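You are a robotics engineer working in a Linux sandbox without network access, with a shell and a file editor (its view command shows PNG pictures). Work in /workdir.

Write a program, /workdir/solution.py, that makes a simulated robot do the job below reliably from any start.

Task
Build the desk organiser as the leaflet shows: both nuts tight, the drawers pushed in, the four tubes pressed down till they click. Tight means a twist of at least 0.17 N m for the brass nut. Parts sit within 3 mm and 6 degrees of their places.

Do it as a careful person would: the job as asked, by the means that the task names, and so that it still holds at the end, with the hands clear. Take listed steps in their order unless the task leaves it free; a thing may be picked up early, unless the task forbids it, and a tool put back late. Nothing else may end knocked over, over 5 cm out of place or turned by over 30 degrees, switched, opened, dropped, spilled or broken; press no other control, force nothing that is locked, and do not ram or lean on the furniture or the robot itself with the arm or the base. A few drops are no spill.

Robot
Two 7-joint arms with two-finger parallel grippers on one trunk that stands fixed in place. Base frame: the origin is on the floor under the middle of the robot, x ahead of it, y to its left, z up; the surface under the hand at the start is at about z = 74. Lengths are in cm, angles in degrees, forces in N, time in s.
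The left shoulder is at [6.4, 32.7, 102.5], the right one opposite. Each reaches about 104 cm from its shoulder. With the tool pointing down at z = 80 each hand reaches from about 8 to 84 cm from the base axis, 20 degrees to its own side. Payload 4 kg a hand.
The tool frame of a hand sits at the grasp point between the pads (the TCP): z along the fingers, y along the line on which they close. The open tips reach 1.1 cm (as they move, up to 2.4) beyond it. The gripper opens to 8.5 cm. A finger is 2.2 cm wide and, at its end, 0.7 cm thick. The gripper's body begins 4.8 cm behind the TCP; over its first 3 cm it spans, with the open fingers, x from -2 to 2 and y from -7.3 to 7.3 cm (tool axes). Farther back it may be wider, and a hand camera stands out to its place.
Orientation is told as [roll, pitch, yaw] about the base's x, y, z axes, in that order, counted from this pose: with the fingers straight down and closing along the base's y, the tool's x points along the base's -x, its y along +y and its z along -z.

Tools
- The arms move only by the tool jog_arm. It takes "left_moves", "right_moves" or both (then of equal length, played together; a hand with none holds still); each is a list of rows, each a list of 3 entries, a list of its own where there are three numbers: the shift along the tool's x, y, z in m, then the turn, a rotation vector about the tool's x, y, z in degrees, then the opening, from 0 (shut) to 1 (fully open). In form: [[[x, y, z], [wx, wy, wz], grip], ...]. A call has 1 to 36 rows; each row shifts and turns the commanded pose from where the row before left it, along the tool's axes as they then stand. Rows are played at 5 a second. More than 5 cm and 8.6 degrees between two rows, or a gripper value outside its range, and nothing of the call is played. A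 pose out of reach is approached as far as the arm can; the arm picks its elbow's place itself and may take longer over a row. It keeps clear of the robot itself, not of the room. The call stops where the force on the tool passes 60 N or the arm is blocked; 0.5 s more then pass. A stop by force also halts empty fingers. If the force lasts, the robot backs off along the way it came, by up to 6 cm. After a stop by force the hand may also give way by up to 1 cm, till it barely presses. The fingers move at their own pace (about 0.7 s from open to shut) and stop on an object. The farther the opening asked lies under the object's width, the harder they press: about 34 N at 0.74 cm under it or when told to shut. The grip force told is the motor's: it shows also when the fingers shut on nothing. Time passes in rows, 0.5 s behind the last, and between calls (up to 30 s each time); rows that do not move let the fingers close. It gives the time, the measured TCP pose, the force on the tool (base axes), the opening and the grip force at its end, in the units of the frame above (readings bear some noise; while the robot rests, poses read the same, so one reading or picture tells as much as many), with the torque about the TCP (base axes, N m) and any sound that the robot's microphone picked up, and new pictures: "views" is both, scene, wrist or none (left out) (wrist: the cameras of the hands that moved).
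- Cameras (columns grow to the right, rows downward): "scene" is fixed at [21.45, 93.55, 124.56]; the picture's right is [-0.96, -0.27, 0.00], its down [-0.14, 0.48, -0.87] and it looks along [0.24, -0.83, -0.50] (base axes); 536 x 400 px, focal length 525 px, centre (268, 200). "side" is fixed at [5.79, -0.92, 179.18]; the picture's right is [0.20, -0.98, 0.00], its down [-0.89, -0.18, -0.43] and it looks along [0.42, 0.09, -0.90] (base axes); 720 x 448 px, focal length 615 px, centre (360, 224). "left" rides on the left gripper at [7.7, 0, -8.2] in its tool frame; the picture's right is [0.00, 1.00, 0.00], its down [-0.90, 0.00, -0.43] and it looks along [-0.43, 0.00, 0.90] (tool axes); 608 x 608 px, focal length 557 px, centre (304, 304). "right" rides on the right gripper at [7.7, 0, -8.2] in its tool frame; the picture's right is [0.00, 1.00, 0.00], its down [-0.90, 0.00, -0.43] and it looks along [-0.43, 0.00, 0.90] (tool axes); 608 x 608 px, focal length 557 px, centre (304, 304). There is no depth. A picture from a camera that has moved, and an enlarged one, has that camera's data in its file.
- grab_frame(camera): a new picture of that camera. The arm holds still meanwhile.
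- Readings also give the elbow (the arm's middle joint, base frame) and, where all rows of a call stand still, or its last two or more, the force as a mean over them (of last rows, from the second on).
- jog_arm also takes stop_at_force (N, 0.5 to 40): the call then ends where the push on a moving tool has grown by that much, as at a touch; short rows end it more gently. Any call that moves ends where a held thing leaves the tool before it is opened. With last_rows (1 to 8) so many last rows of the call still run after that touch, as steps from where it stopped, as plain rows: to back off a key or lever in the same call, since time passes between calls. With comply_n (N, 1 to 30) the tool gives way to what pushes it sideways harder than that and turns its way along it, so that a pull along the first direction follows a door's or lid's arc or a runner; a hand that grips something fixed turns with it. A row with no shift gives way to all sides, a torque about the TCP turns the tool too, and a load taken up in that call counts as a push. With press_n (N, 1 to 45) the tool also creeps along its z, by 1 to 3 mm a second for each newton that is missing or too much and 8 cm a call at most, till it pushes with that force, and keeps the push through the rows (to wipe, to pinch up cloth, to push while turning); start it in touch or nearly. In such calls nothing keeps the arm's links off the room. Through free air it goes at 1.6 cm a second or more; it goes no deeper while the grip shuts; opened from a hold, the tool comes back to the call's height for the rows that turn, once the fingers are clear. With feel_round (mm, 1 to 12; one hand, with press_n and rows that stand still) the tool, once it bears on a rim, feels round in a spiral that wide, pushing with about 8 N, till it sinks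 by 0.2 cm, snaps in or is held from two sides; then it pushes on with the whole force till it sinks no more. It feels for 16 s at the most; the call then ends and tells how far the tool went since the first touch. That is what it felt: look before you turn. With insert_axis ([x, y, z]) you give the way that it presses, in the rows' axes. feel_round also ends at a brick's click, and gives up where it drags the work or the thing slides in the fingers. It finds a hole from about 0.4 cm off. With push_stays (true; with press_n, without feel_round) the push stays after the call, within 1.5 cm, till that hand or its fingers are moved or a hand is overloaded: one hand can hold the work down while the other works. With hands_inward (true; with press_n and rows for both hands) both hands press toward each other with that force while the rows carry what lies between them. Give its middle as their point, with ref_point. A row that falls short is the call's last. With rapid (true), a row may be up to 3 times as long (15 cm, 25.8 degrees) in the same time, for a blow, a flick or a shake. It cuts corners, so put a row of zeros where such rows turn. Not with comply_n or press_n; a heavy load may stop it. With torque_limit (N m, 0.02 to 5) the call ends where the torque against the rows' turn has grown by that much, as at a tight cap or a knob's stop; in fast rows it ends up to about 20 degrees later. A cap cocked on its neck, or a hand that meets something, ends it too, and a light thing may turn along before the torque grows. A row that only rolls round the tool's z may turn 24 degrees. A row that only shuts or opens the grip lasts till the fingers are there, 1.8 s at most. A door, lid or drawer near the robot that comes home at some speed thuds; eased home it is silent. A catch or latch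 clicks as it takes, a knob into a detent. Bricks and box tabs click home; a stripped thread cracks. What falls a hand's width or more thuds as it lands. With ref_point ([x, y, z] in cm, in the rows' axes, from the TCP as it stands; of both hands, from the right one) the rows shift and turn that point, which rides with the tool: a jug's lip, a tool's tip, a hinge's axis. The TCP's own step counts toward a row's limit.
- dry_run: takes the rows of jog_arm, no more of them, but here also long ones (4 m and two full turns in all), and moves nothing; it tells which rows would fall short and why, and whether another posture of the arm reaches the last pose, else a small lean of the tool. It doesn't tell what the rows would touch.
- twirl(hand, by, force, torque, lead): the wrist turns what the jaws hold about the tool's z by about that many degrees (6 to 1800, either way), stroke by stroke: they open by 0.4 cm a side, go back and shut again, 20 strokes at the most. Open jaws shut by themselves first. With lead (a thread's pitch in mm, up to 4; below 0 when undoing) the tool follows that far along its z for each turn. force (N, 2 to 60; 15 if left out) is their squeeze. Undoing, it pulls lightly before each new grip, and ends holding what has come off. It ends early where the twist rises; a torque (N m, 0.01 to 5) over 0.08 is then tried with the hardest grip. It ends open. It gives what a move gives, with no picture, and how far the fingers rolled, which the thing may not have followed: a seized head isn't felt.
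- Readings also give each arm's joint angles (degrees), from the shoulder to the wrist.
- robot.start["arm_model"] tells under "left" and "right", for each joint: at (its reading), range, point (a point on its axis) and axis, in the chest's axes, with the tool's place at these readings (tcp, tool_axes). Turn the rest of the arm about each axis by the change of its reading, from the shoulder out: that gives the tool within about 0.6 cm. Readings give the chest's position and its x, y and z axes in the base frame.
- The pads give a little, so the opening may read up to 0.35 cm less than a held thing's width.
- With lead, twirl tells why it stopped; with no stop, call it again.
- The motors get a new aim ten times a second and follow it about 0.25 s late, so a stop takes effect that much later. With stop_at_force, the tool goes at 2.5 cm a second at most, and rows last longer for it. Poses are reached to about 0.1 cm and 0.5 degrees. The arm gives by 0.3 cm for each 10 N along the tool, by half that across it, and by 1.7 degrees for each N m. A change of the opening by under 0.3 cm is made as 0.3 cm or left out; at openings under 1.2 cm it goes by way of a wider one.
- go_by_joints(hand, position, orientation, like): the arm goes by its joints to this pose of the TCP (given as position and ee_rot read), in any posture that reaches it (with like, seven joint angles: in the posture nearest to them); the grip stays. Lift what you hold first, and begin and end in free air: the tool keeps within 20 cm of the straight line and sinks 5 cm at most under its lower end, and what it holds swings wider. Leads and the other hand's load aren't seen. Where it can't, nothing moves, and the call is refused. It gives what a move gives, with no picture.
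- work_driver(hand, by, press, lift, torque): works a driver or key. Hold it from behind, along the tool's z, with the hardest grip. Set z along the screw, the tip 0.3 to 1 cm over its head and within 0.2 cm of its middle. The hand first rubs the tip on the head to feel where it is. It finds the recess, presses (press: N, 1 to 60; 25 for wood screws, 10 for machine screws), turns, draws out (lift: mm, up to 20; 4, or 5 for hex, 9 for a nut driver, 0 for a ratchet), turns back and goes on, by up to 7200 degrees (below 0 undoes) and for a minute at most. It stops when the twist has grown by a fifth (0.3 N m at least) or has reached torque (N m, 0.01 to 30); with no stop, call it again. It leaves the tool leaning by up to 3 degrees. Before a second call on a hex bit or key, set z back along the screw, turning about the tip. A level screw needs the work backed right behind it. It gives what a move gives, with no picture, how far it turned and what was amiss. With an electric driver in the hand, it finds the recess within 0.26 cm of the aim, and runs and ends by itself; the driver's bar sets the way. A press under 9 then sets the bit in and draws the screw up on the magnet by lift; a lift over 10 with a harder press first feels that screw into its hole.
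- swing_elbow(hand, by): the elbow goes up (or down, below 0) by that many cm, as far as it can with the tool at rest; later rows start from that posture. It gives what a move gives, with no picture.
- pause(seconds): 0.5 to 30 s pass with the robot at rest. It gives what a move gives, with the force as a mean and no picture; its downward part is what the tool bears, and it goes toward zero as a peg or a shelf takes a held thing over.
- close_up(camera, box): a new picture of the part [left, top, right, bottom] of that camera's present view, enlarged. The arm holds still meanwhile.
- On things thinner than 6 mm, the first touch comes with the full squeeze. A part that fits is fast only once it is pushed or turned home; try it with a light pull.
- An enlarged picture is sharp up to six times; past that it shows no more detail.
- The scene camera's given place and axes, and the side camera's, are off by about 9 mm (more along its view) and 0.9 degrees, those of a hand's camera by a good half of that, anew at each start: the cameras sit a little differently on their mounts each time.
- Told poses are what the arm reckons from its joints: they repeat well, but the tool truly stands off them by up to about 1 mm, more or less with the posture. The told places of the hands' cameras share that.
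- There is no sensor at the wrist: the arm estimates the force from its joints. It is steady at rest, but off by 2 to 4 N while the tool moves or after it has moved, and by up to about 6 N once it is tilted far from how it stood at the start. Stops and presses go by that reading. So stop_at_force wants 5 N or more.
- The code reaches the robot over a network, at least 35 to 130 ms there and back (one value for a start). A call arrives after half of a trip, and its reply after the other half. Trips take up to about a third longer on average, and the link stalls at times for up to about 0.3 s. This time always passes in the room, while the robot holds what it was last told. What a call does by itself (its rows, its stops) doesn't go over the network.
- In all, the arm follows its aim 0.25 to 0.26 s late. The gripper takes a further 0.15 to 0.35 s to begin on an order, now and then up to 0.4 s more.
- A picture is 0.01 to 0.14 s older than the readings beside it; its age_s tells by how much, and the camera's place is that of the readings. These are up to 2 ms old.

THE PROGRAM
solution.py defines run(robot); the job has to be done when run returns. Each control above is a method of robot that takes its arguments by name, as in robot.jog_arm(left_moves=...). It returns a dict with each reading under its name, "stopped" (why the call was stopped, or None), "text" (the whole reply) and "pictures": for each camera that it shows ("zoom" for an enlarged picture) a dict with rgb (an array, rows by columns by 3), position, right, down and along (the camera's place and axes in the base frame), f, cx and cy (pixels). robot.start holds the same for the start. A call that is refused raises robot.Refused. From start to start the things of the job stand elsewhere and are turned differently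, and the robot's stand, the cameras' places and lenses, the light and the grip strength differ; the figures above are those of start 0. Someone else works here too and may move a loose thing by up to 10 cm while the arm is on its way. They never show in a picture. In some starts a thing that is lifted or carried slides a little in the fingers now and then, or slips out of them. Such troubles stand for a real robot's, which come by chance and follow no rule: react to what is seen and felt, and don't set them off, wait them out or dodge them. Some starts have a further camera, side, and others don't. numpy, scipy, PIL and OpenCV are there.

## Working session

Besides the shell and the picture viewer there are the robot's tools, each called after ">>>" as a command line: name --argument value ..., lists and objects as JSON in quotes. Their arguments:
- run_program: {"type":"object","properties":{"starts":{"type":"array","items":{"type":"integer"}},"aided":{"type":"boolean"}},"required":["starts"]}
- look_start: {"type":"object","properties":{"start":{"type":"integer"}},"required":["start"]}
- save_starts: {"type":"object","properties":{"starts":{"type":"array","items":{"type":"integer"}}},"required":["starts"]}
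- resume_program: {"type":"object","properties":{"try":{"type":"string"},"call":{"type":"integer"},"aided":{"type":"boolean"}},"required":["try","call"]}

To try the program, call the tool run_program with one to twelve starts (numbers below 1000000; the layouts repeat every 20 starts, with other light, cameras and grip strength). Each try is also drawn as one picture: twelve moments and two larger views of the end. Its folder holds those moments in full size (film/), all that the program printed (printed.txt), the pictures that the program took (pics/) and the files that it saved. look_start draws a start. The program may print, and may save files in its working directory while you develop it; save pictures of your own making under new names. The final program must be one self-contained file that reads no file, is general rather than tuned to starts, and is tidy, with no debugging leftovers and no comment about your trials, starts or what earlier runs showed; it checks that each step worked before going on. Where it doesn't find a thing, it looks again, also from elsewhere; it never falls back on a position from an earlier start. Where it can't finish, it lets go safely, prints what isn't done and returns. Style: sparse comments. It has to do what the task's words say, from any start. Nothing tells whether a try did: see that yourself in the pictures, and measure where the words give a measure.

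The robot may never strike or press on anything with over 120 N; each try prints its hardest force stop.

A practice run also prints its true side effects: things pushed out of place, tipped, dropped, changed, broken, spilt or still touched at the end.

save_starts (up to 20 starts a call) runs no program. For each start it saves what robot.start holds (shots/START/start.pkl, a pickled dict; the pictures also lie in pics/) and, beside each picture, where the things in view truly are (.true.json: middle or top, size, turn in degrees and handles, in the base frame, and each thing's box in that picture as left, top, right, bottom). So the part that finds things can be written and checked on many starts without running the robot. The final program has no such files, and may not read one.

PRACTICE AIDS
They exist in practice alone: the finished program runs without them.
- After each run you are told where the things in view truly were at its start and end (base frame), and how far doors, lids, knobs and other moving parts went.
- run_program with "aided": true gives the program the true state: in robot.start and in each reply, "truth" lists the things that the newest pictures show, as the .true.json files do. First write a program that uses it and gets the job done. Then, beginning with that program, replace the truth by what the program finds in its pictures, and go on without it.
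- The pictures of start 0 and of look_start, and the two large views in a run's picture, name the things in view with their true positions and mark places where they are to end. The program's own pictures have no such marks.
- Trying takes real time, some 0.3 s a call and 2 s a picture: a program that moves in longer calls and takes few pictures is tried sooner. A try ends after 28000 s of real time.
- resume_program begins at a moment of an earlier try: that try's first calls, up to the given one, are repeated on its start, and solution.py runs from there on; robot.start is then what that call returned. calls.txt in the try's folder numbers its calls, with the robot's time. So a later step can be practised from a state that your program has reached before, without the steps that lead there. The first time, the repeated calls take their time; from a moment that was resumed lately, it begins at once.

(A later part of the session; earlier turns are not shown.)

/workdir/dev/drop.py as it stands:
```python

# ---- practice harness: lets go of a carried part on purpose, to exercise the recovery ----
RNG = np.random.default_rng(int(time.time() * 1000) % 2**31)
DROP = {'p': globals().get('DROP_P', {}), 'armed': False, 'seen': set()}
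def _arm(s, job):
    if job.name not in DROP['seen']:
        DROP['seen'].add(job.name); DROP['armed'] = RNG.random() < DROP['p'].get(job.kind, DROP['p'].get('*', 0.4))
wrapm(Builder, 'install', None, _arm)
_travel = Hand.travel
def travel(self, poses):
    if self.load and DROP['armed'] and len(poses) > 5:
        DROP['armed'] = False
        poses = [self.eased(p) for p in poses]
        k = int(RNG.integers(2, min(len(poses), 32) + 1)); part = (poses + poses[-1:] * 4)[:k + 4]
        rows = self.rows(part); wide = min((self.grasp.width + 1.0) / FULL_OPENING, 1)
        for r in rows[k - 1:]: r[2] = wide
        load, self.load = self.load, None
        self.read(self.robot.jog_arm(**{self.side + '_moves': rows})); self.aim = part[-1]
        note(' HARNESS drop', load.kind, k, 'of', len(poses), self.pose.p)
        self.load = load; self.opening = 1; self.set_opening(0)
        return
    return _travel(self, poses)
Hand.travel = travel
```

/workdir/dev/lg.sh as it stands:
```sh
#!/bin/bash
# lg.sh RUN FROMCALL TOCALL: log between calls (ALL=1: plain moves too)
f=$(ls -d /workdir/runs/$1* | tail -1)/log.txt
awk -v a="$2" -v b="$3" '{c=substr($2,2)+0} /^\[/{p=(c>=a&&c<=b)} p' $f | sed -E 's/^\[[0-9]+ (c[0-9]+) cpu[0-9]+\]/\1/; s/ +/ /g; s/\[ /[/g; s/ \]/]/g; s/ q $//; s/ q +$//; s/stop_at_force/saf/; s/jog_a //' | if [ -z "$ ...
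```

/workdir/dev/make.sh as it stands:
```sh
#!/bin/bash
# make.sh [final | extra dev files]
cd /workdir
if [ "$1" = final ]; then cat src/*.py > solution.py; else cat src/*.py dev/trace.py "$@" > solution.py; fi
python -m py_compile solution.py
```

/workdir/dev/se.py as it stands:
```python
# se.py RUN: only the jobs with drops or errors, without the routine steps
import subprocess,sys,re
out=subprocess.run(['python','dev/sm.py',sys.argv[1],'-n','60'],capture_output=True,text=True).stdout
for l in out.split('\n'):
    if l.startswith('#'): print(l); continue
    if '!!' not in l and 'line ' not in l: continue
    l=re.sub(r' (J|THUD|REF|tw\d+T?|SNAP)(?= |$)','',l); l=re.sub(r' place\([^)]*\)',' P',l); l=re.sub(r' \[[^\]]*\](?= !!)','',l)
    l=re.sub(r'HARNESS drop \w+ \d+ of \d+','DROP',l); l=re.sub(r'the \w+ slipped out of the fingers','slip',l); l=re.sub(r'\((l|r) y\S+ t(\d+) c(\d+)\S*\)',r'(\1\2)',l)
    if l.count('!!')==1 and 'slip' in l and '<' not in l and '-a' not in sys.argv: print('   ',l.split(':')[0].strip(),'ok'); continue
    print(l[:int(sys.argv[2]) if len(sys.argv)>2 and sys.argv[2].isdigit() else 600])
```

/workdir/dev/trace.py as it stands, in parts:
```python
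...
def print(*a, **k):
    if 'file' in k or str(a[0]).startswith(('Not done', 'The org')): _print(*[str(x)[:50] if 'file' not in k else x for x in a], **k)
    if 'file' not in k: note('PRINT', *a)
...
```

>>> resume_program --try "runs/024_start1009" --call 208 --aided true

```text
start 1009: the program ran to its end; ended at 729 s after 98 calls; force stops 0; side effects: none; picture: runs/031_start1009/film.png
truly, at the start (base frame, cm): organiser floor middle [45.7, 1.0, 77.6], turned -90.0 degrees; handled deck middle [31.5, 1.0, 77.9], turned -89.0 degrees; side wall middle [47.0, 37.3, 77.4], turned -89.0 degrees; side wall middle [47.1, 32.8, 77.4], turned -89.0 degrees; side wall middle [47.2, 28.3, 77.4], turned -89.0 degrees; little drawer middle [35.1, -20.9, 77.2], turned -89.0 degrees; little drawer middle [39.7, -33.2, 77.2], turned 85.0 degrees; forked cheek middle [35.5, 37.1, 77.1], turned -89.0 degrees; forked cheek middle [35.6, 32.6, 77.1], turned -89.0 degrees; tape reel middle [34.8, 23.5, 76.9], turned -89.0 degrees; note divider middle [47.4, 21.9, 78.6], turned -89.0 degrees; brass nut middle [32.7, 28.2, 76.0], turned 103.0 degrees; brass nut middle [28.7, 34.7, 76.0], turned -115.0 degrees; pencil tube middle [50.0, -29.5, 79.4], turned 91.0 degrees; pencil tube middle [49.8, -18.3, 79.4], turned 91.0 degrees; pencil tube middle [34.3, -43.6, 75.5], turned 126.0 degrees
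truly, at the end (base frame, cm): organiser floor middle [45.7, 1.0, 77.6], turned -90.0 degrees; handled deck middle [46.5, 1.0, 83.4], turned -90.0 degrees; side wall middle [46.6, 11.0, 77.4], turned -90.0 degrees; side wall middle [46.5, 1.0, 77.4], turned -90.0 degrees; side wall middle [46.5, -9.0, 77.4], turned -90.0 degrees; little drawer middle [35.1, -20.9, 77.2], turned -89.0 degrees; little drawer middle [39.7, -33.2, 77.2], turned 85.0 degrees; forked cheek middle [35.5, 37.1, 77.1], turned -89.0 degrees; forked cheek middle [35.6, 32.6, 77.1], turned -89.0 degrees; tape reel middle [34.8, 23.5, 76.9], turned -89.0 degrees; note divider middle [47.4, 21.9, 78.6], turned -89.0 degrees; brass nut middle [32.7, 28.2, 76.0], turned 103.0 degrees; brass nut middle [28.7, 34.7, 76.0], turned -115.0 degrees; pencil tube middle [50.0, -29.5, 79.4], turned 91.0 degrees; pencil tube middle [49.8, -18.3, 79.4], turned 91.0 degrees; pencil tube middle [34.3, -43.6, 75.5], turned 126.0 degrees
Not done: left nut, right nut, left drawer, right
```

```bash
cd /workdir && for r in 029 030 031; do python dev/sm.py $r -n 7 | cut -c1-750 | head -4; done
```

```text
# 029_start1006 Not done: left drawer, right drawer, green t END 2249s cpu107
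   [c601] right nut: DRAG lift False [55. 6. 75.] 178 DRAG deck [52. -8. 83.] [-0. -3.] J pick(l y91 t3 c2.97) setdown(l y0 t2 c1.06) DRAG lift True [55. 6. 75.] 177 pick(r y-69 t58 c6.29) setdown(r y-45 t30 c3.13) pick(r y-45 t40 c3.47) setdown(r y-15 t50 c5.31) pick(r y15 t0 c1.72) J place(r y8 t0 c1.70) tw360 tw720 tw696 tw323T tw482T tw2T tw2T
# 030_start132 Not done: deck, left nut, right nut, left dr END 1285s cpu54
   [c434] left wall: pick(l y-88 t18 c5.36) setdown(l y-88 t17 c0.77) DRAG lift True [65. 24. 76.] 109 pick(l y-87 t0 c11.42) PASS J place(r y-0 t30 c1.78)
# 031_start1009 Not done: left nut, right nut, left drawer,  END 729s cpu125
   [c208] deck: pick(l y1 t0 c0.00) <0 refit deck s0.01 c0.02 n537> <1 find deck s0.45 c0.84 n759> !!c244 the deck is not where it was | pick(l y-0 t2 c0.44) setdown(l y0 t2 c0.00) DRAG lift True [54. 0. 78.] 39 pick(l y0 t0 c0.00) place(l y0 t0 c0.00)
```

```bash
cd /workdir && ALL=1 W=170 dev/lg.sh 029 601 665 | grep -v "FIT\|dry" | cut -c1-150 | head -60; python - <<'E'
import pickle
t=pickle.load(open('/workdir/runs/029_start1006/trace.pkl','rb'))
last=None
for i,v in enumerate(t['views']):
    d=[x['centre'] for x in v['truth'] or [] if 'divider' in x['name']]
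    if d and d!=last: print(i,v['call'],d); last=d
E
```

```text
c601 === JOB right nut
c603 l 10 [53.14 6.55 98.47] [0.1 15.4 9.8] F [-2.8 0.1 -0.3] w 8.51 0.0 q [9 50 -43 52 20 97 129] 
c604 look 0 left [53.14 6.55 98.47] y-170.2 t164.7
c606 l 36 [53.27 7.1 98.49] [-0.1 14.8 -73.8] F [-1.5 -1.1 -0.5] w 8.51 0.1 q [46 44 27 57 -8 92 -130] 
c607 l 5 [53.29 7.15 98.52] [0.1 14.8 -50.2] F [-0.4 0.4 -1.3] w 8.51 0.1
c608 look 1 left [53.29 7.15 98.52] y129.7 t165.3
c610 l 36 [54.53 6.51 94.71] [-0.1 15. 31.7] F [-0.8 -1. -1.3] w 8.51 0.0 q [4 50 -42 60 18 85 110] 
c611 l 6 [54.63 6.49 94.26] [-0.2 15. -0.2] F [-1.8 -0.1 -2.5] w 8.51 0.1
c612 look 2 left [54.63 6.49 94.26] y179.8 t165.2
c614 l 36 [52.08 10.23 93.65] [0.1 1.7 -86.2] F [-0.8 -1.1 -2.] w 8.51 0.0 q [41 34 23 82 -12 67 -110] 
c615 l 6 [51.75 10.61 93.58] [0.2 0.2 -55.2] F [0. -1.1 -2.7] w 8.51 0.0
c616 look 3 left [51.75 10.61 93.58] y124.7 t179.7
c618 l 35 [51.75 2.27 93.56] [0.1 0. 55.1] F [-1.2 -1.2 -2.5] w 8.51 0.0 q [18 42 -31 72 21 72 76] 
c619 look 4 left [51.75 2.27 93.56] y-124.9 t179.9
c619 DRAG lift False [55. 6. 75.] 178
c620 l 1 [51.75 2.26 93.57] [0.1 0. 55.1] F [-1.3 -1.1 -2.6] w 0.0 22.6
c622 l 12 [51.75 6.88 88.64] [0.2 0.2 -7.4] F [-0.9 0.3 -0.7] w 0.0 22.4 q [5 47 -46 82 35 67 131] 
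c623 l 2 [51.79 6.87 83.16] [0.2 0.2 -7.4] F [-0.7 -1.8 -2.1] w 0.0 22.7
c624 ! l 6 {'saf': 5} [51.81 6.95 82.04] [-0.1 -0.1 -7.4] F [-0.3 -1. -0.1] w 0.0 23.1
c625 ! l 9 {'saf': 14} [51.46 3.77 82.23] [0.2 -0.2 -7.1] F [0.3 4.9 1.] w 0.0 22.3 q [10 52 -43 83 39 60 126] 
c626 l 3 [51.32 3.42 88.65] [-0.2 -0.2 -7.4] F [-0.5 -0.4 -3.5] w 0.0 22.7
c627 l 2 [51.46 3.77 88.71] [0.2 0.2 -7.4] F [1.1 -0.8 -2.] w 0.0 22.7
c629 l 17 [25.92 55.89 106.08] [0.2 0. -7.4] F [-0.6 -1.8 -1.9] w 0.0 23.1 q [-106 50 -118 103 44 102 174] 
c631 r 15 [43.33 -8.13 109.34] [-0.2 4.9 0.] F [0.3 -1. 1.7] w 8.51 0.1 q [-3 38 -73 69 32 99 119] 
c632 look 5 right [43.33 -8.13 109.34] y180.0 t175.2
c632 DRAG deck [52. -8. 83.] [-0. -3.]
c633 l 1 [25.9 55.88 106.08] [0.2 0. -7.3] F [-0.6 -1.5 -1.] w 8.51 0.0
c635 r 15 [25.97 -56.03 105.96] [0. 0. 0.3] F [-1.2 -1. 1.2] w 8.51 0.1 q [-102 54 -122 103 46 107 162] 
c636 l 13 [40.07 25.94 108.] [0.4 0.1 -7.3] F [-1.3 -1. -3.6] w 8.51 0.0 q [-48 28 -91 93 29 88 143] 
c637 go_by l 0 [36.95 25.42 108.02] [-0.1 15. 10.1] F [2. -1. -1.6] w 8.51 0.0 q [-36 23 -65 88 11 94 140] 
c639 l 10 [54.04 6.25 98.51] [-0.1 15. 10.] F [-1.9 -0.4 -2.9] w 8.51 0.0 q [7 53 -50 49 26 99 126] 
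c640 look 6 left [54.04 6.25 98.51] y-170.0 t165.1
c642 l 36 [54.29 6.89 98.45] [0.1 15.2 -73.7] F [-1.4 -0.9 -0.5] w 8.51 0.1 q [42 45 20 53 -3 94 -132] 
c643 l 5 [54.25 6.94 98.48] [0.2 15.1 -50.] F [-2. -0.7 -1.7] w 8.51 0.0
c644 look 7 left [54.25 6.94 98.48] y130.0 t165.0
c646 l 36 [54.58 6.52 94.65] [-0.2 15.2 31.6] F [-0.6 -2. -2.1] w 8.51 0.1 q [2 53 -50 60 23 86 106] 
c647 l 6 [54.58 6.5 94.21] [-0.1 15.2 0.] F [-1. -2.4 -2.4] w 8.51 0.1
c648 look 8 left [54.58 6.5 94.21] y180.0 t165.0
c650 l 36 [51.99 10.21 93.53] [-0.2 1.5 -86.2] F [-0.7 -0.2 -2.3] w 8.51 0.1 q [36 34 16 82 -8 67 -114] 
c651 l 6 [51.73 10.68 93.57] [-0.2 0.2 -55.] F [-1.2 -0.2 -2.2] w 8.51 0.1
c652 look 9 left [51.73 10.68 93.57] y124.9 t179.8
c654 l 35 [51.73 2.29 93.53] [0. -0.2 55.2] F [-0.2 -1.3 -1.9] w 8.51 0.0 q [14 44 -40 72 28 73 71] 
c655 look 10 left [51.73 2.29 93.53] y-124.8 t179.7
c655 PICK nut left tool [54.79 6.15 76.69] yaw 91 tilt 3 pt [0. 0. 0.9] w 2.45 cost 2.97
c656 l 1 [51.73 2.28 93.54] [0. -0.2 55.2] F [0. -1.2 -1.9] w 3.2 0.1
c658 l 11 [55.02 6.13 83.13] [2.9 -0.1 90.8] F [-0.4 -0.5 -3.5] w 3.2 0.1 q [13 51 -29 75 23 63 45] 
c659 look 11 left [55.02 6.13 83.13] y-89.2 t177.2
c660 l 2 [54.67 6.37 79.64] [0. 1.4 90.8] F [-0.6 -1.8 -1.3] w 3.2 0.1
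c661 look 12 left [54.67 6.37 79.64] y-89.3 t178.7
c662 l 1 [54.68 6.27 79.28] [0. 1.4 90.7] F [-0.4 -2.5 -1.1] w 3.2 0.0
c663 ! l 6 {'saf': 8} [54.7 6.29 76.58] [0.1 1.4 90.7] F [-1.9 -0.3 -2.2] w 3.2 0.0
c664 l 1 [54.71 6.23 76.72] [-0.3 1.8 90.7] F [-0.1 -0.1 -0.3] w 2.48 41.4
c665 l 3 [54.73 6.27 78.17] [-0.2 1.8 90.7] F [-0.9 -1.2 -2.6] w 2.48 41.7
c665 SETDOWN left tool [34.73 -5.44 76.66] yaw 0 tilt 2 pt [0. 0. 0.9] w 2.45 cost 1.06
0 604 [[51.5, 13.4, 78.6]]
```

```bash
cd /workdir && echo "DROP_P={'*':0.45,'deck':0.6}" > tmp/p.py; dev/make.sh tmp/p.py dev/drop.py
```

```text
(no output)
```

>>> run_program --starts '[1004,1005,1007,1008,1010,1011]' --aided true

```text
start 1004: the program ran to its end; ended at 3584 s after 1510 calls; force stops 0; side effects: none; picture: runs/032_start1004/film.png
truly, at the start (base frame, cm): organiser floor middle [55.3, 12.4, 77.6], turned -94.0 degrees; handled deck middle [40.0, 11.0, 77.9], turned -90.0 degrees; side wall middle [57.8, 48.3, 77.4], turned -89.0 degrees; side wall middle [57.9, 43.8, 77.4], turned -89.0 degrees; side wall middle [58.0, 39.3, 77.4], turned -89.0 degrees; little drawer middle [44.3, -11.4, 77.2], turned -90.0 degrees; little drawer middle [46.1, -30.1, 77.1], turned 26.0 degrees; forked cheek middle [46.3, 48.1, 77.1], turned -89.0 degrees; forked cheek middle [46.4, 43.6, 77.1], turned -89.0 degrees; tape reel middle [45.6, 34.5, 76.9], turned -89.0 degrees; note divider middle [58.1, 32.8, 78.6], turned -89.0 degrees; brass nut middle [40.2, 48.1, 76.0], turned 108.0 degrees; brass nut middle [39.0, 40.9, 76.0], turned 91.0 degrees; pencil tube middle [59.0, -20.3, 79.4], turned 90.0 degrees; pencil tube middle [59.0, -9.1, 79.4], turned 90.0 degrees; pencil tube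 middle [59.0, -14.7, 77.9], turned 90.0 degrees
truly, at the end (base frame, cm): organiser floor middle [55.4, 12.4, 77.6], turned -94.0 degrees; handled deck middle [56.2, 12.4, 83.4], turned -93.0 degrees; side wall middle [56.2, 12.3, 77.4], turned -94.0 degrees; side wall middle [55.6, 2.3, 77.4], turned -94.0 degrees; side wall middle [56.8, 22.3, 77.4], turned -93.0 degrees; little drawer middle [55.4, 17.5, 77.2], turned -94.0 degrees; little drawer middle [54.8, 7.4, 77.2], turned -94.0 degrees; forked cheek middle [39.9, 11.1, 74.3], turned 0.0 degrees; forked cheek middle [56.1, 9.6, 82.2], turned -93.0 degrees; tape reel middle [45.6, 34.5, 76.9], turned -89.0 degrees; note divider middle [55.7, 4.1, 83.7], turned 86.0 degrees; brass nut middle [57.5, 0.3, 81.1], turned 67.0 degrees; brass nut middle [59.0, 24.1, 81.1], turned -65.0 degrees; pencil tube middle [59.4, 19.9, 84.5], turned 72.0 degrees; pencil tube middle [59.1, 15.2, 84.5], turned -175.0 degrees; pencil tube middle [54.0, 20.2, 83.0], turned 166.0 degrees
Not done: outer cheek, reel

start 1005: the program ran to its end; ended at 2294 s after 968 calls; force stops 0; side effects: none; picture: runs/032_start1005/film.png
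truly, at the start (base frame, cm): organiser floor middle [64.8, 0.8, 77.6], turned -88.0 degrees; handled deck middle [49.3, 0.9, 77.9], turned -95.0 degrees; side wall middle [66.5, 37.2, 77.4], turned -93.0 degrees; side wall middle [66.3, 32.7, 77.4], turned -93.0 degrees; side wall middle [66.1, 28.2, 77.4], turned -93.0 degrees; little drawer middle [54.3, -21.4, 77.2], turned -90.0 degrees; little drawer middle [54.3, -33.6, 77.2], turned -90.0 degrees; forked cheek middle [55.1, 37.8, 77.1], turned -93.0 degrees; forked cheek middle [54.8, 33.3, 77.1], turned -93.0 degrees; tape reel middle [53.4, 24.3, 76.9], turned -93.0 degrees; note divider middle [65.8, 21.8, 78.6], turned -93.0 degrees; brass nut middle [47.5, 37.1, 76.0], turned 87.0 degrees; brass nut middle [48.2, 41.0, 76.0], turned -13.0 degrees; pencil tube middle [69.0, -30.3, 79.4], turned 90.0 degrees; pencil tube middle [69.0, -19.1, 79.4], turned 90.0 degrees; pencil tube middle [54.0, -43.4, 75.5], turned 177.0 degrees
truly, at the end (base frame, cm): organiser floor middle [64.4, 0.9, 77.6], turned -89.0 degrees; handled deck middle [65.3, 1.0, 83.4], turned -88.0 degrees; side wall middle [65.0, 10.9, 77.4], turned -88.0 degrees; side wall middle [65.3, 0.9, 77.4], turned -89.0 degrees; side wall middle [65.5, -9.1, 77.4], turned -89.0 degrees; little drawer middle [64.0, 5.9, 77.2], turned -89.0 degrees; little drawer middle [64.2, -4.0, 77.2], turned -89.0 degrees; forked cheek middle [65.4, -4.6, 82.2], turned -89.0 degrees; forked cheek middle [65.4, -1.9, 82.2], turned -89.0 degrees; tape reel middle [65.4, -3.3, 83.5], turned -89.0 degrees; note divider middle [65.6, -7.2, 83.7], turned -89.0 degrees; brass nut middle [67.0, 12.9, 81.1], turned -114.0 degrees; brass nut middle [67.6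, -10.9, 81.1], turned 90.0 degrees; pencil tube middle [67.8, 8.7, 84.5], turned 145.0 degrees; pencil tube middle [67.9, 4.0, 84.5], turned 122.0 degrees; pencil tube middle [62.4, 8.6, 83.0], turned 31.0 degrees
The organiser is built.

start 1007: the program ran to its end; ended at 4005 s after 1154 calls; force stops 0; side effects: none; picture: runs/032_start1007/film.png
truly, at the start (base frame, cm): organiser floor middle [59.9, -2.4, 77.6], turned -90.0 degrees; handled deck middle [45.8, -2.6, 77.9], turned -93.0 degrees; side wall middle [64.3, 32.8, 77.4], turned -90.0 degrees; side wall middle [64.3, 28.3, 77.4], turned -90.0 degrees; side wall middle [64.3, 23.8, 77.4], turned -90.0 degrees; little drawer middle [49.3, -26.4, 77.2], turned -90.0 degrees; little drawer middle [47.1, -39.8, 77.2], turned -15.0 degrees; forked cheek middle [52.8, 32.8, 77.1], turned -90.0 degrees; forked cheek middle [52.8, 28.3, 77.1], turned -90.0 degrees; tape reel middle [51.8, 19.3, 76.9], turned -90.0 degrees; note divider middle [64.3, 17.3, 78.6], turned -90.0 degrees; brass nut middle [54.1, 23.9, 76.0], turned 84.0 degrees; brass nut middle [45.1, 27.9, 76.0], turned -170.0 degrees; pencil tube middle [79.3, -37.7, 75.5], turned -74.0 degrees; pencil tube middle [64.0, -24.1, 79.4], turned 90.0 degrees; pencil tube middle [53.2, -49.6, 75.5], turned -19.0 degrees
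truly, at the end (base frame, cm): organiser floor middle [60.0, -2.4, 77.6], turned -90.0 degrees; handled deck middle [73.3, -0.7, 79.0], turned -89.0 degrees; side wall middle [60.8, -2.5, 77.4], turned -90.0 degrees; side wall middle [60.8, 7.6, 77.4], turned -90.0 degrees; side wall middle [60.8, -12.4, 77.4], turned -90.0 degrees; little drawer middle [49.3, -26.4, 77.2], turned -90.0 degrees; little drawer middle [47.1, -39.8, 77.2], turned -15.0 degrees; forked cheek middle [52.8, 32.8, 77.1], turned -90.0 degrees; forked cheek middle [52.8, 28.3, 77.1], turned -90.0 degrees; tape reel middle [51.8, 19.3, 76.9], turned -90.0 degrees; note divider middle [64.3, 17.3, 78.6], turned -90.0 degrees; brass nut middle [54.1, 23.9, 76.0], turned 84.0 degrees; brass nut middle [45.1, 27.9, 76.0], turned -170.0 degrees; pencil tube middle [79.3, -37.7, 75.5], turned -74.0 degrees; pencil tube middle [64.0, -24.1, 79.4], turned 90.0 degrees; pencil tube middle [53.2, -49.6, 75.5], turned -19.0 degrees
Not done: deck, left nut, right nut, left drawer,

start 1008: the program ran to its end; ended at 2568 s after 1088 calls; force stops 1, the hardest at 60 N; side effects: none; picture: runs/032_start1008/film.png
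truly, at the start (base frame, cm): organiser floor middle [66.4, 12.4, 77.6], turned -89.0 degrees; handled deck middle [50.0, 11.0, 77.9], turned -90.0 degrees; side wall middle [69.1, 47.7, 77.4], turned -90.0 degrees; side wall middle [69.1, 43.2, 77.4], turned -90.0 degrees; side wall middle [69.1, 38.7, 77.4], turned -90.0 degrees; little drawer middle [54.6, -10.8, 77.2], turned -94.0 degrees; little drawer middle [51.0, -26.2, 77.2], turned -115.0 degrees; forked cheek middle [57.6, 47.6, 77.1], turned -90.0 degrees; forked cheek middle [57.6, 43.1, 77.1], turned -90.0 degrees; tape reel middle [56.6, 34.1, 76.9], turned -90.0 degrees; note divider middle [69.1, 32.2, 78.6], turned -90.0 degrees; brass nut middle [59.5, 39.0, 76.0], turned -140.0 degrees; brass nut middle [52.0, 42.0, 76.0], turned 60.0 degrees; pencil tube middle [68.7, -20.6, 79.4], turned 86.0 degrees; pencil tube middle [69.4, -9.4, 79.4], turned 86.0 degrees; pencil tube middle [69.1, -15.0, 77.9], turned 86.0 degrees
truly, at the end (base frame, cm): organiser floor middle [66.4, 12.5, 77.6], turned -89.0 degrees; handled deck middle [67.2, 12.6, 83.4], turned -88.0 degrees; side wall middle [67.0, 22.5, 77.4], turned 92.0 degrees; side wall middle [67.3, 12.5, 77.4], turned 92.0 degrees; side wall middle [67.5, 2.5, 77.4], turned -89.0 degrees; little drawer middle [66.0, 17.6, 77.2], turned -89.0 degrees; little drawer middle [66.2, 7.5, 77.2], turned -89.0 degrees; forked cheek middle [67.3, 9.8, 82.2], turned -88.0 degrees; forked cheek middle [67.4, 7.0, 82.2], turned -88.0 degrees; tape reel middle [67.4, 8.4, 83.5], turned -88.0 degrees; note divider middle [67.5, 4.4, 83.7], turned 91.0 degrees; brass nut middle [69.0, 24.5, 81.1], turned 83.0 degrees; brass nut middle [69.5, 0.7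, 81.1], turned 163.0 degrees; pencil tube middle [69.7, 20.3, 84.5], turned 70.0 degrees; pencil tube middle [69.9, 15.6, 84.5], turned 58.0 degrees; pencil tube middle [64.3, 20.2, 83.0], turned 74.0 degrees
The organiser is built.

start 1010: the program ran to its end; ended at 1903 s after 827 calls; force stops 0; side effects: none; picture: runs/032_start1010/film.png
truly, at the start (base frame, cm): organiser floor middle [45.1, -8.8, 77.6], turned -89.0 degrees; handled deck middle [29.5, -8.5, 77.9], turned -90.0 degrees; side wall middle [47.3, 26.8, 77.4], turned -91.0 degrees; side wall middle [47.3, 22.3, 77.4], turned -91.0 degrees; side wall middle [47.2, 17.8, 77.4], turned -91.0 degrees; little drawer middle [32.3, -30.8, 77.2], turned -180.0 degrees; little drawer middle [30.3, -42.4, 77.2], turned 88.0 degrees; forked cheek middle [35.8, 26.9, 77.1], turned -91.0 degrees; forked cheek middle [35.8, 22.4, 77.1], turned -91.0 degrees; tape reel middle [34.7, 13.4, 76.9], turned -91.0 degrees; note divider middle [47.2, 11.3, 78.6], turned -91.0 degrees; brass nut middle [28.8, 28.8, 76.0], turned -74.0 degrees; brass nut middle [28.2, 19.9, 76.0], turned 89.0 degrees; pencil tube middle [49.0, -40.3, 79.4], turned 90.0 degrees; pencil tube middle [49.0, -29.1, 79.4], turned 90.0 degrees; pencil tube middle [38.8, -53.3, 75.5], turned 180.0 degrees
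truly, at the end (base frame, cm): organiser floor middle [45.1, -8.7, 77.6], turned -89.0 degrees; handled deck middle [46.0, -8.7, 83.4], turned -89.0 degrees; side wall middle [45.8, 1.3, 77.4], turned -89.0 degrees; side wall middle [46.0, -8.7, 77.4], turned -89.0 degrees; side wall middle [46.1, -18.7, 77.4], turned -89.0 degrees; little drawer middle [44.7, -3.8, 77.2], turned -89.0 degrees; little drawer middle [44.9, -13.6, 77.2], turned -89.0 degrees; forked cheek middle [46.1, -14.3, 82.2], turned -89.0 degrees; forked cheek middle [46.0, -11.4, 82.2], turned -89.0 degrees; tape reel middle [46.1, -12.8, 83.5], turned -89.0 degrees; note divider middle [46.2, -16.8, 83.7], turned -89.0 degrees; brass nut middle [48.2, -20.5, 81.1], turned 77.0 degrees; brass nut middle [47.8, 3.2, 81.1], turned 49.0 degrees; pencil tube middle [48.5, -0.9, 84.5], turned 61.0 degrees; pencil tube middle [48.6, -5.6, 84.5], turned 125.0 degrees; pencil tube middle [43.1, -1.0, 83.0], turned 149.0 degrees
The organiser is built.

start 1011: the program ran to its end; ended at 3129 s after 1045 calls; force stops 0; side effects: none; picture: runs/032_start1011/film.png
truly, at the start (base frame, cm): organiser floor middle [44.0, 1.3, 77.6], turned -89.0 degrees; handled deck middle [29.9, 1.9, 77.9], turned -88.0 degrees; side wall middle [47.5, 38.1, 77.4], turned -97.0 degrees; side wall middle [47.0, 33.6, 77.4], turned -97.0 degrees; side wall middle [46.5, 29.1, 77.4], turned -97.0 degrees; little drawer middle [34.3, -21.4, 77.2], turned -90.0 degrees; little drawer middle [31.8, -34.0, 77.2], turned -134.0 degrees; forked cheek middle [36.1, 39.4, 77.1], turned -97.0 degrees; forked cheek middle [35.6, 34.9, 77.1], turned -97.0 degrees; tape reel middle [33.6,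 26.1, 76.9], turned -97.0 degrees; note divider middle [45.8, 22.7, 78.6], turned -97.0 degrees; brass nut middle [30.7, 35.6, 76.0], turned -10.0 degrees; brass nut middle [30.0, 31.2, 76.0], turned 1.0 degrees; pencil tube middle [49.0, -30.3, 79.4], turned 90.0 degrees; pencil tube middle [49.0, -19.1, 79.4], turned 90.0 degrees; pencil tube middle [43.3, -42.6, 75.5], turned -167.0 degrees
truly, at the end (base frame, cm): organiser floor middle [43.7, 1.3, 77.6], turned -91.0 degrees; handled deck middle [44.5, 1.3, 83.4], turned -91.0 degrees; side wall middle [44.7, 11.3, 77.4], turned -91.0 degrees; side wall middle [44.5, 1.3, 77.4], turned -91.0 degrees; side wall middle [44.4, -8.7, 77.4], turned -91.0 degrees; little drawer middle [43.5, 6.4, 77.2], turned -91.0 degrees; little drawer middle [25.2, 4.8, 75.9], turned 57.0 degrees; forked cheek middle [36.1, 39.4, 77.1], turned -97.0 degrees; forked cheek middle [35.6, 34.9, 77.1], turned -97.0 degrees; tape reel middle [33.6, 26.1, 76.9], turned -97.0 degrees; note divider middle [45.8, 22.7, 78.6], turned -97.0 degrees; brass nut middle [46.4, -10.7, 81.1], turned 35.0 degrees; brass nut middle [46.7, 13.1, 81.1], turned -96.0 degrees; pencil tube middle [49.0, -30.3, 79.4], turned 90.0 degrees; pencil tube middle [49.0, -19.1, 79.4], turned 90.0 degrees; pencil tube middle [43.3, -42.6, 75.5], turned -167.0 degrees
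Not done: right drawer, green tube, yellow tube, b
```

```bash
cd /workdir; python dev/se.py 032 420 | awk '!s[substr($0,10)]++' | head -70
```

```text
# 032_start1004 Not done: outer cheek, reel END 3584s cpu1264
   [c62] right wall: pick(l15) P DROP !!c78 slip | <21 fit divid s0.58 c0.58 n537> pick(l15) P
    [c120] middle wall ok
    [c199] left wall ok
    [c280] deck ok
    [c346] left nut ok
    [c423] right nut ok
   [c645] yellow tube: pick(l15) P DROP !!c660 slip | pick(r15) <152 find yello s0.69 c0.93 n93> PASS P
   [c730] blue tube: pick(l0) P DROP !!c744 slip | <163 find blue s0.68 c0.92 n168> pick(r1) PASS P
   [c815] pink tube: pick(l15) P DROP !!c831 slip | ['stopped in row 3 (left hand): the held thing left the tool; the commanded pose is now the measured !!c834 the left hand was stopped on its way | pick(l0) P
   [c893] outer cheek: pick(l0) P DROP !!c905 slip | DRAG lift False [58. 31. 75.] 9 !!c927 no way to hold the outer cheek was found |
   [c927] divider: pick(l29) !!c928 the left hand does not reach [64. 28. 88.] | pick(l46) P DROP !!c943 slip | ['stopped in row 3 (left hand): the held thing left the tool; the commanded pose is now the measured !!c946 the left hand was stopped on its way | pick(l56) setdown(l56) DRAG lift True [55. 4. 81.] 53 pick(l2) setdown(l0) DRAG lift True [34. 15. 74.] 88 pick(r20) PASS <210 SLID divid s0.86 c0.97 n205> P off
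   [c1056] outer cheek: pick(l25) setdown(l25) DRAG lift True [50. 36. 76.] 52 pick(l0) setdown(l4) DRAG lift True [41. 12. 74.] 90 pick(l4) setdown(l6) DRAG lift True [40. 9. 74.] 86 pick(l2) setdown(l3) DRAG lift True [40. 9. 74.] 87 pick(l0) setdown(l0) DRAG lift True [42. 11. 74.] 90 pick(l2) setdown(l3) DRAG lift True [40. 9. 74.] 88 !!c1205 no way to hold the outer cheek was found | <245 find cheek s0.57 c0.91 
   [c1224] outer cheek: pick(r0) setdown(r1) DRAG lift True [40. 9. 74.] 90 pick(l2) setdown(l3) DRAG lift True [40. 7. 74.] 88 pick(l3) setdown(l4) DRAG lift True [40. 9. 74.] 87 pick(l2) setdown(l3) DRAG lift True [40. 9. 74.] 88 pick(l2) setdown(l3) DRAG lift True [40. 9. 74.] 88 DRAG lift False [40. 9. 74.] 87 DRAG cheek [40. 11. 74.] !!c1383 no way to hold the outer cheek was found |
   [c1383] outer cheek: pick(l4) setdown(l5) DRAG lift True [42. 9. 74.] 86 pick(l2) setdown(l3) DRAG lift True [40. 9. 74.] 88 DRAG lift False [40. 9. 74.] 89 DRAG cheek [40. 11. 74.] [2. 3.] pick(l4) setdown(l6) DRAG lift True [41. 11. 74.] 86 pick(l1) setdown(l3) DRAG lift True [40. 9. 74.] 88 pick(l0) setdown(l3) DRAG lift True [38. 11. 74.] 87 !!c1508 no way to hold the outer cheek was found | !!c1508 a part can
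# 032_start1005 The organiser is built. END 2294s cpu574
   [c131] deck: pick(l15) P DROP !!c144 slip | pick(l22) setdown(l22) DRAG lift True [74. 1. 77.] 32 pick(l15) <44 refit deck s0.09 c0.49 n507> !!c209 the deck lies otherwise than it seemed | pick(r15) P
   [c282] right nut: pick(l0) setdown(l0) DROP !!c294 slip | pick(l60) setdown(l30) pick(r40) <71 refit nut s0.95 c0.56 n151> setdown(r50) pick(r0) P
   [c496] green tube: pick(r0) P DROP !!c509 slip | pick(r0) P <124 SLID green s0.92 c0.90 n121>
    [c642] pink tube ok
   [c705] inner cheek: pick(l0) P !!c717 the left hand does not reach [65. -2. 89.] | P !!c720 the left hand does not reach [65. -2. 89.] | P !!c723 the left hand does not reach [65. -2. 89.] | P !!c726 the left hand does not reach [65. -2. 89.] | setdown(l0) DROP !!c732 slip | pick(l1) PASS P <170 SLID cheek s0.93 c0.94 n105>
   [c820] divider: pick(l15) P DROP !!c833 slip | DRAG lift False [66. 18. 73.] 97 !!c855 no way to hold the divider was found |
# 032_start1007 Not done: deck, left nut, right nut, left dr END 4005s cpu1661
   [c61] right wall: pick(l15) P DROP !!c77 slip | ['stopped in row 3 (left hand): the held thing left the tool; the commanded pose is now the measured !!c80 the left hand was stopped on its way | pick(r7) PASS <23 fit wall s0.69 c0.81 n382> P wig0.15
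   [c246] deck: pick(r0) P DROP !!c261 slip | <55 find deck s0.67 c0.88 n473> <56 find deck s0.56 c0.91 n889> <59 find deck s0.51 c0.83 n110> pick(r18) !!c387 the fingers met something on their way to the deck | <63 find deck s0.64 c0.78 n595> <64 find deck s0.45 c0.87 n1030> <65 find deck s0.51 c0.85 n59> <66 find deck s0.58 c0.93 n72> !!c505 no loose deck is to be seen | <67 find deck s0.48 c0.81 n756> <68 find dec
# 032_start1008 The organiser is built. END 2568s cpu416
   [c86] middle wall: pick(l0) P DROP [67.06 14.46 82.45] <25 SLID wall s0.88 c0.85 n122> ['stopped in row 3 (left hand): the held thing left the tool; the commanded pose is now the measured !!c100 slip | pick(l8) PASS P
   [c167] left wall: pick(l15) P DROP !!c184 slip | pick(l15) PASS ['stopped in row 6 (left hand): the held thing left the tool; the commanded pose is now the measured !!c220 slip | <48 fit divid s0.29 c0.80 n611> pick(l0) ['stopped in row 1 (left hand): the force on the tool passed its limit at 60 N (the readings are fro !!c253 the fingers missed the wall | pick(l15) PASS P <62 SLID wall s0.86 c0.90 n205>
   [c411] right nut: pick(l0) P DROP !!c423 slip | pick(l59) setdown(l30) pick(r40) <91 refit nut s0.42 c0.80 n145> setdown(r50) <94 SLID nut s0.98 c0.74 n90> pick(l1) P
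   [c605] right drawer: pick(r0) P DROP !!c621 slip | pick(l0) P <144 fit drawe s0.67 c0.84 n92>
   [c686] green tube: pick(r28) setdown(r62) !!c700 slip | pick(r15) PASS <152 fit green s0.64 c0.73 n291> P
    [c842] inner cheek ok
   [c921] divider: pick(l17) P THUD, DROP !!c936 slip | pick(r1) PASS <202 fit divid s0.67 c0.96 n305> P !!c993 slip | pick(l20) PASS P <212 held divid s0.67 c0.98 n208>
# 032_start1010 The organiser is built. END 1903s cpu244
   [c186] right nut: pick(r0) P DROP !!c198 slip | pick(r61) !!c227 the fingers met something on their way to the nut | pick(r59) setdown(r30) pick(r40) setdown(r50) pick(r2) P
    [c339] left drawer ok
    [c412] right drawer ok
    [c502] yellow tube ok
    [c596] blue tube ok
   [c757] reel: pick(l0) P DROP !!c772 slip | pick(r1) P <190 held reel s0.84 c0.41 n45>
# 032_start1011 Not done: right drawer, green tube, yellow t END 3129s cpu909
   [c59] right wall: pick(l15) P DROP [44.46 -6.61 82.6] <19 held wall s0.55 c0.66 n114> !!c79 the left hand was stopped on its way | P <21 SLID wall s0.63 c0.84 n76> <24 SLID wall s0.95 c0.90 n225> wig0.15 wig0.25 wig0.35 !!c109 the wall does not go into its place | P <28 held wall s0.65 c0.93 n254>
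   [c414] right drawer: pick(l15) P DROP !!c427 slip | pick(r10) setdown(r0) pick(r45) !!c487 the right hand does not reach [17. 0. 81.] | pick(l45) !!c519 the left hand does not reach [17. 0. 81.] | DRAG drawer [28. -0. 76.] [3. 0.] DRAG drawer [31. 0. 76.] [0. 3.] DRAG drawer [31. 3. 76.] [0. 3.] DRAG drawer [31. 6. 76.] [0. 3.] DRAG drawer [31. 8. 76.] [0. 3.] DRAG drawer [31. 11. 76.] !!c648 no way to hold the ri
   [c648] right drawer: DRAG drawer [31. 14. 76.] [-5. -9.] DRAG drawer [29. 6. 76.] [3. 0.] DRAG drawer [32. 6. 76.] [-3. 1.] DRAG drawer [29. 7. 76.] [-3. 1.] DRAG drawer [28. 8. 76.] [2. 3.] DRAG drawer [28. 10. 76.] !!c770 no way to hold the right drawer was found |
   [c790] right drawer: DRAG drawer [31. 10. 76.] [-5. -9.] DRAG drawer [28. 1. 76.] [-3. 1.] DRAG drawer [26. 1. 76.] [2. 3.] DRAG drawer [27. 4. 76.] [3. 0.] DRAG drawer [30. 4. 76.] [-3. 1.] DRAG drawer [28. 5. 76.] !!c920 no way to hold the right drawer was found |
   [c920] right drawer: DRAG drawer [29. 7. 76.] [-3. -2.] DRAG drawer [27. 6. 76.] [-1. 3.] DRAG drawer [26. 7. 76.] [3. 0.] DRAG drawer [28. 7. 76.] [-0. -3.] DRAG drawer [27. 5. 76.] [-3. -2.] DRAG drawer [26. 3. 76.] !!c1041 no way to hold the right drawer was found | !!c1041 a part cannot be got at |
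```

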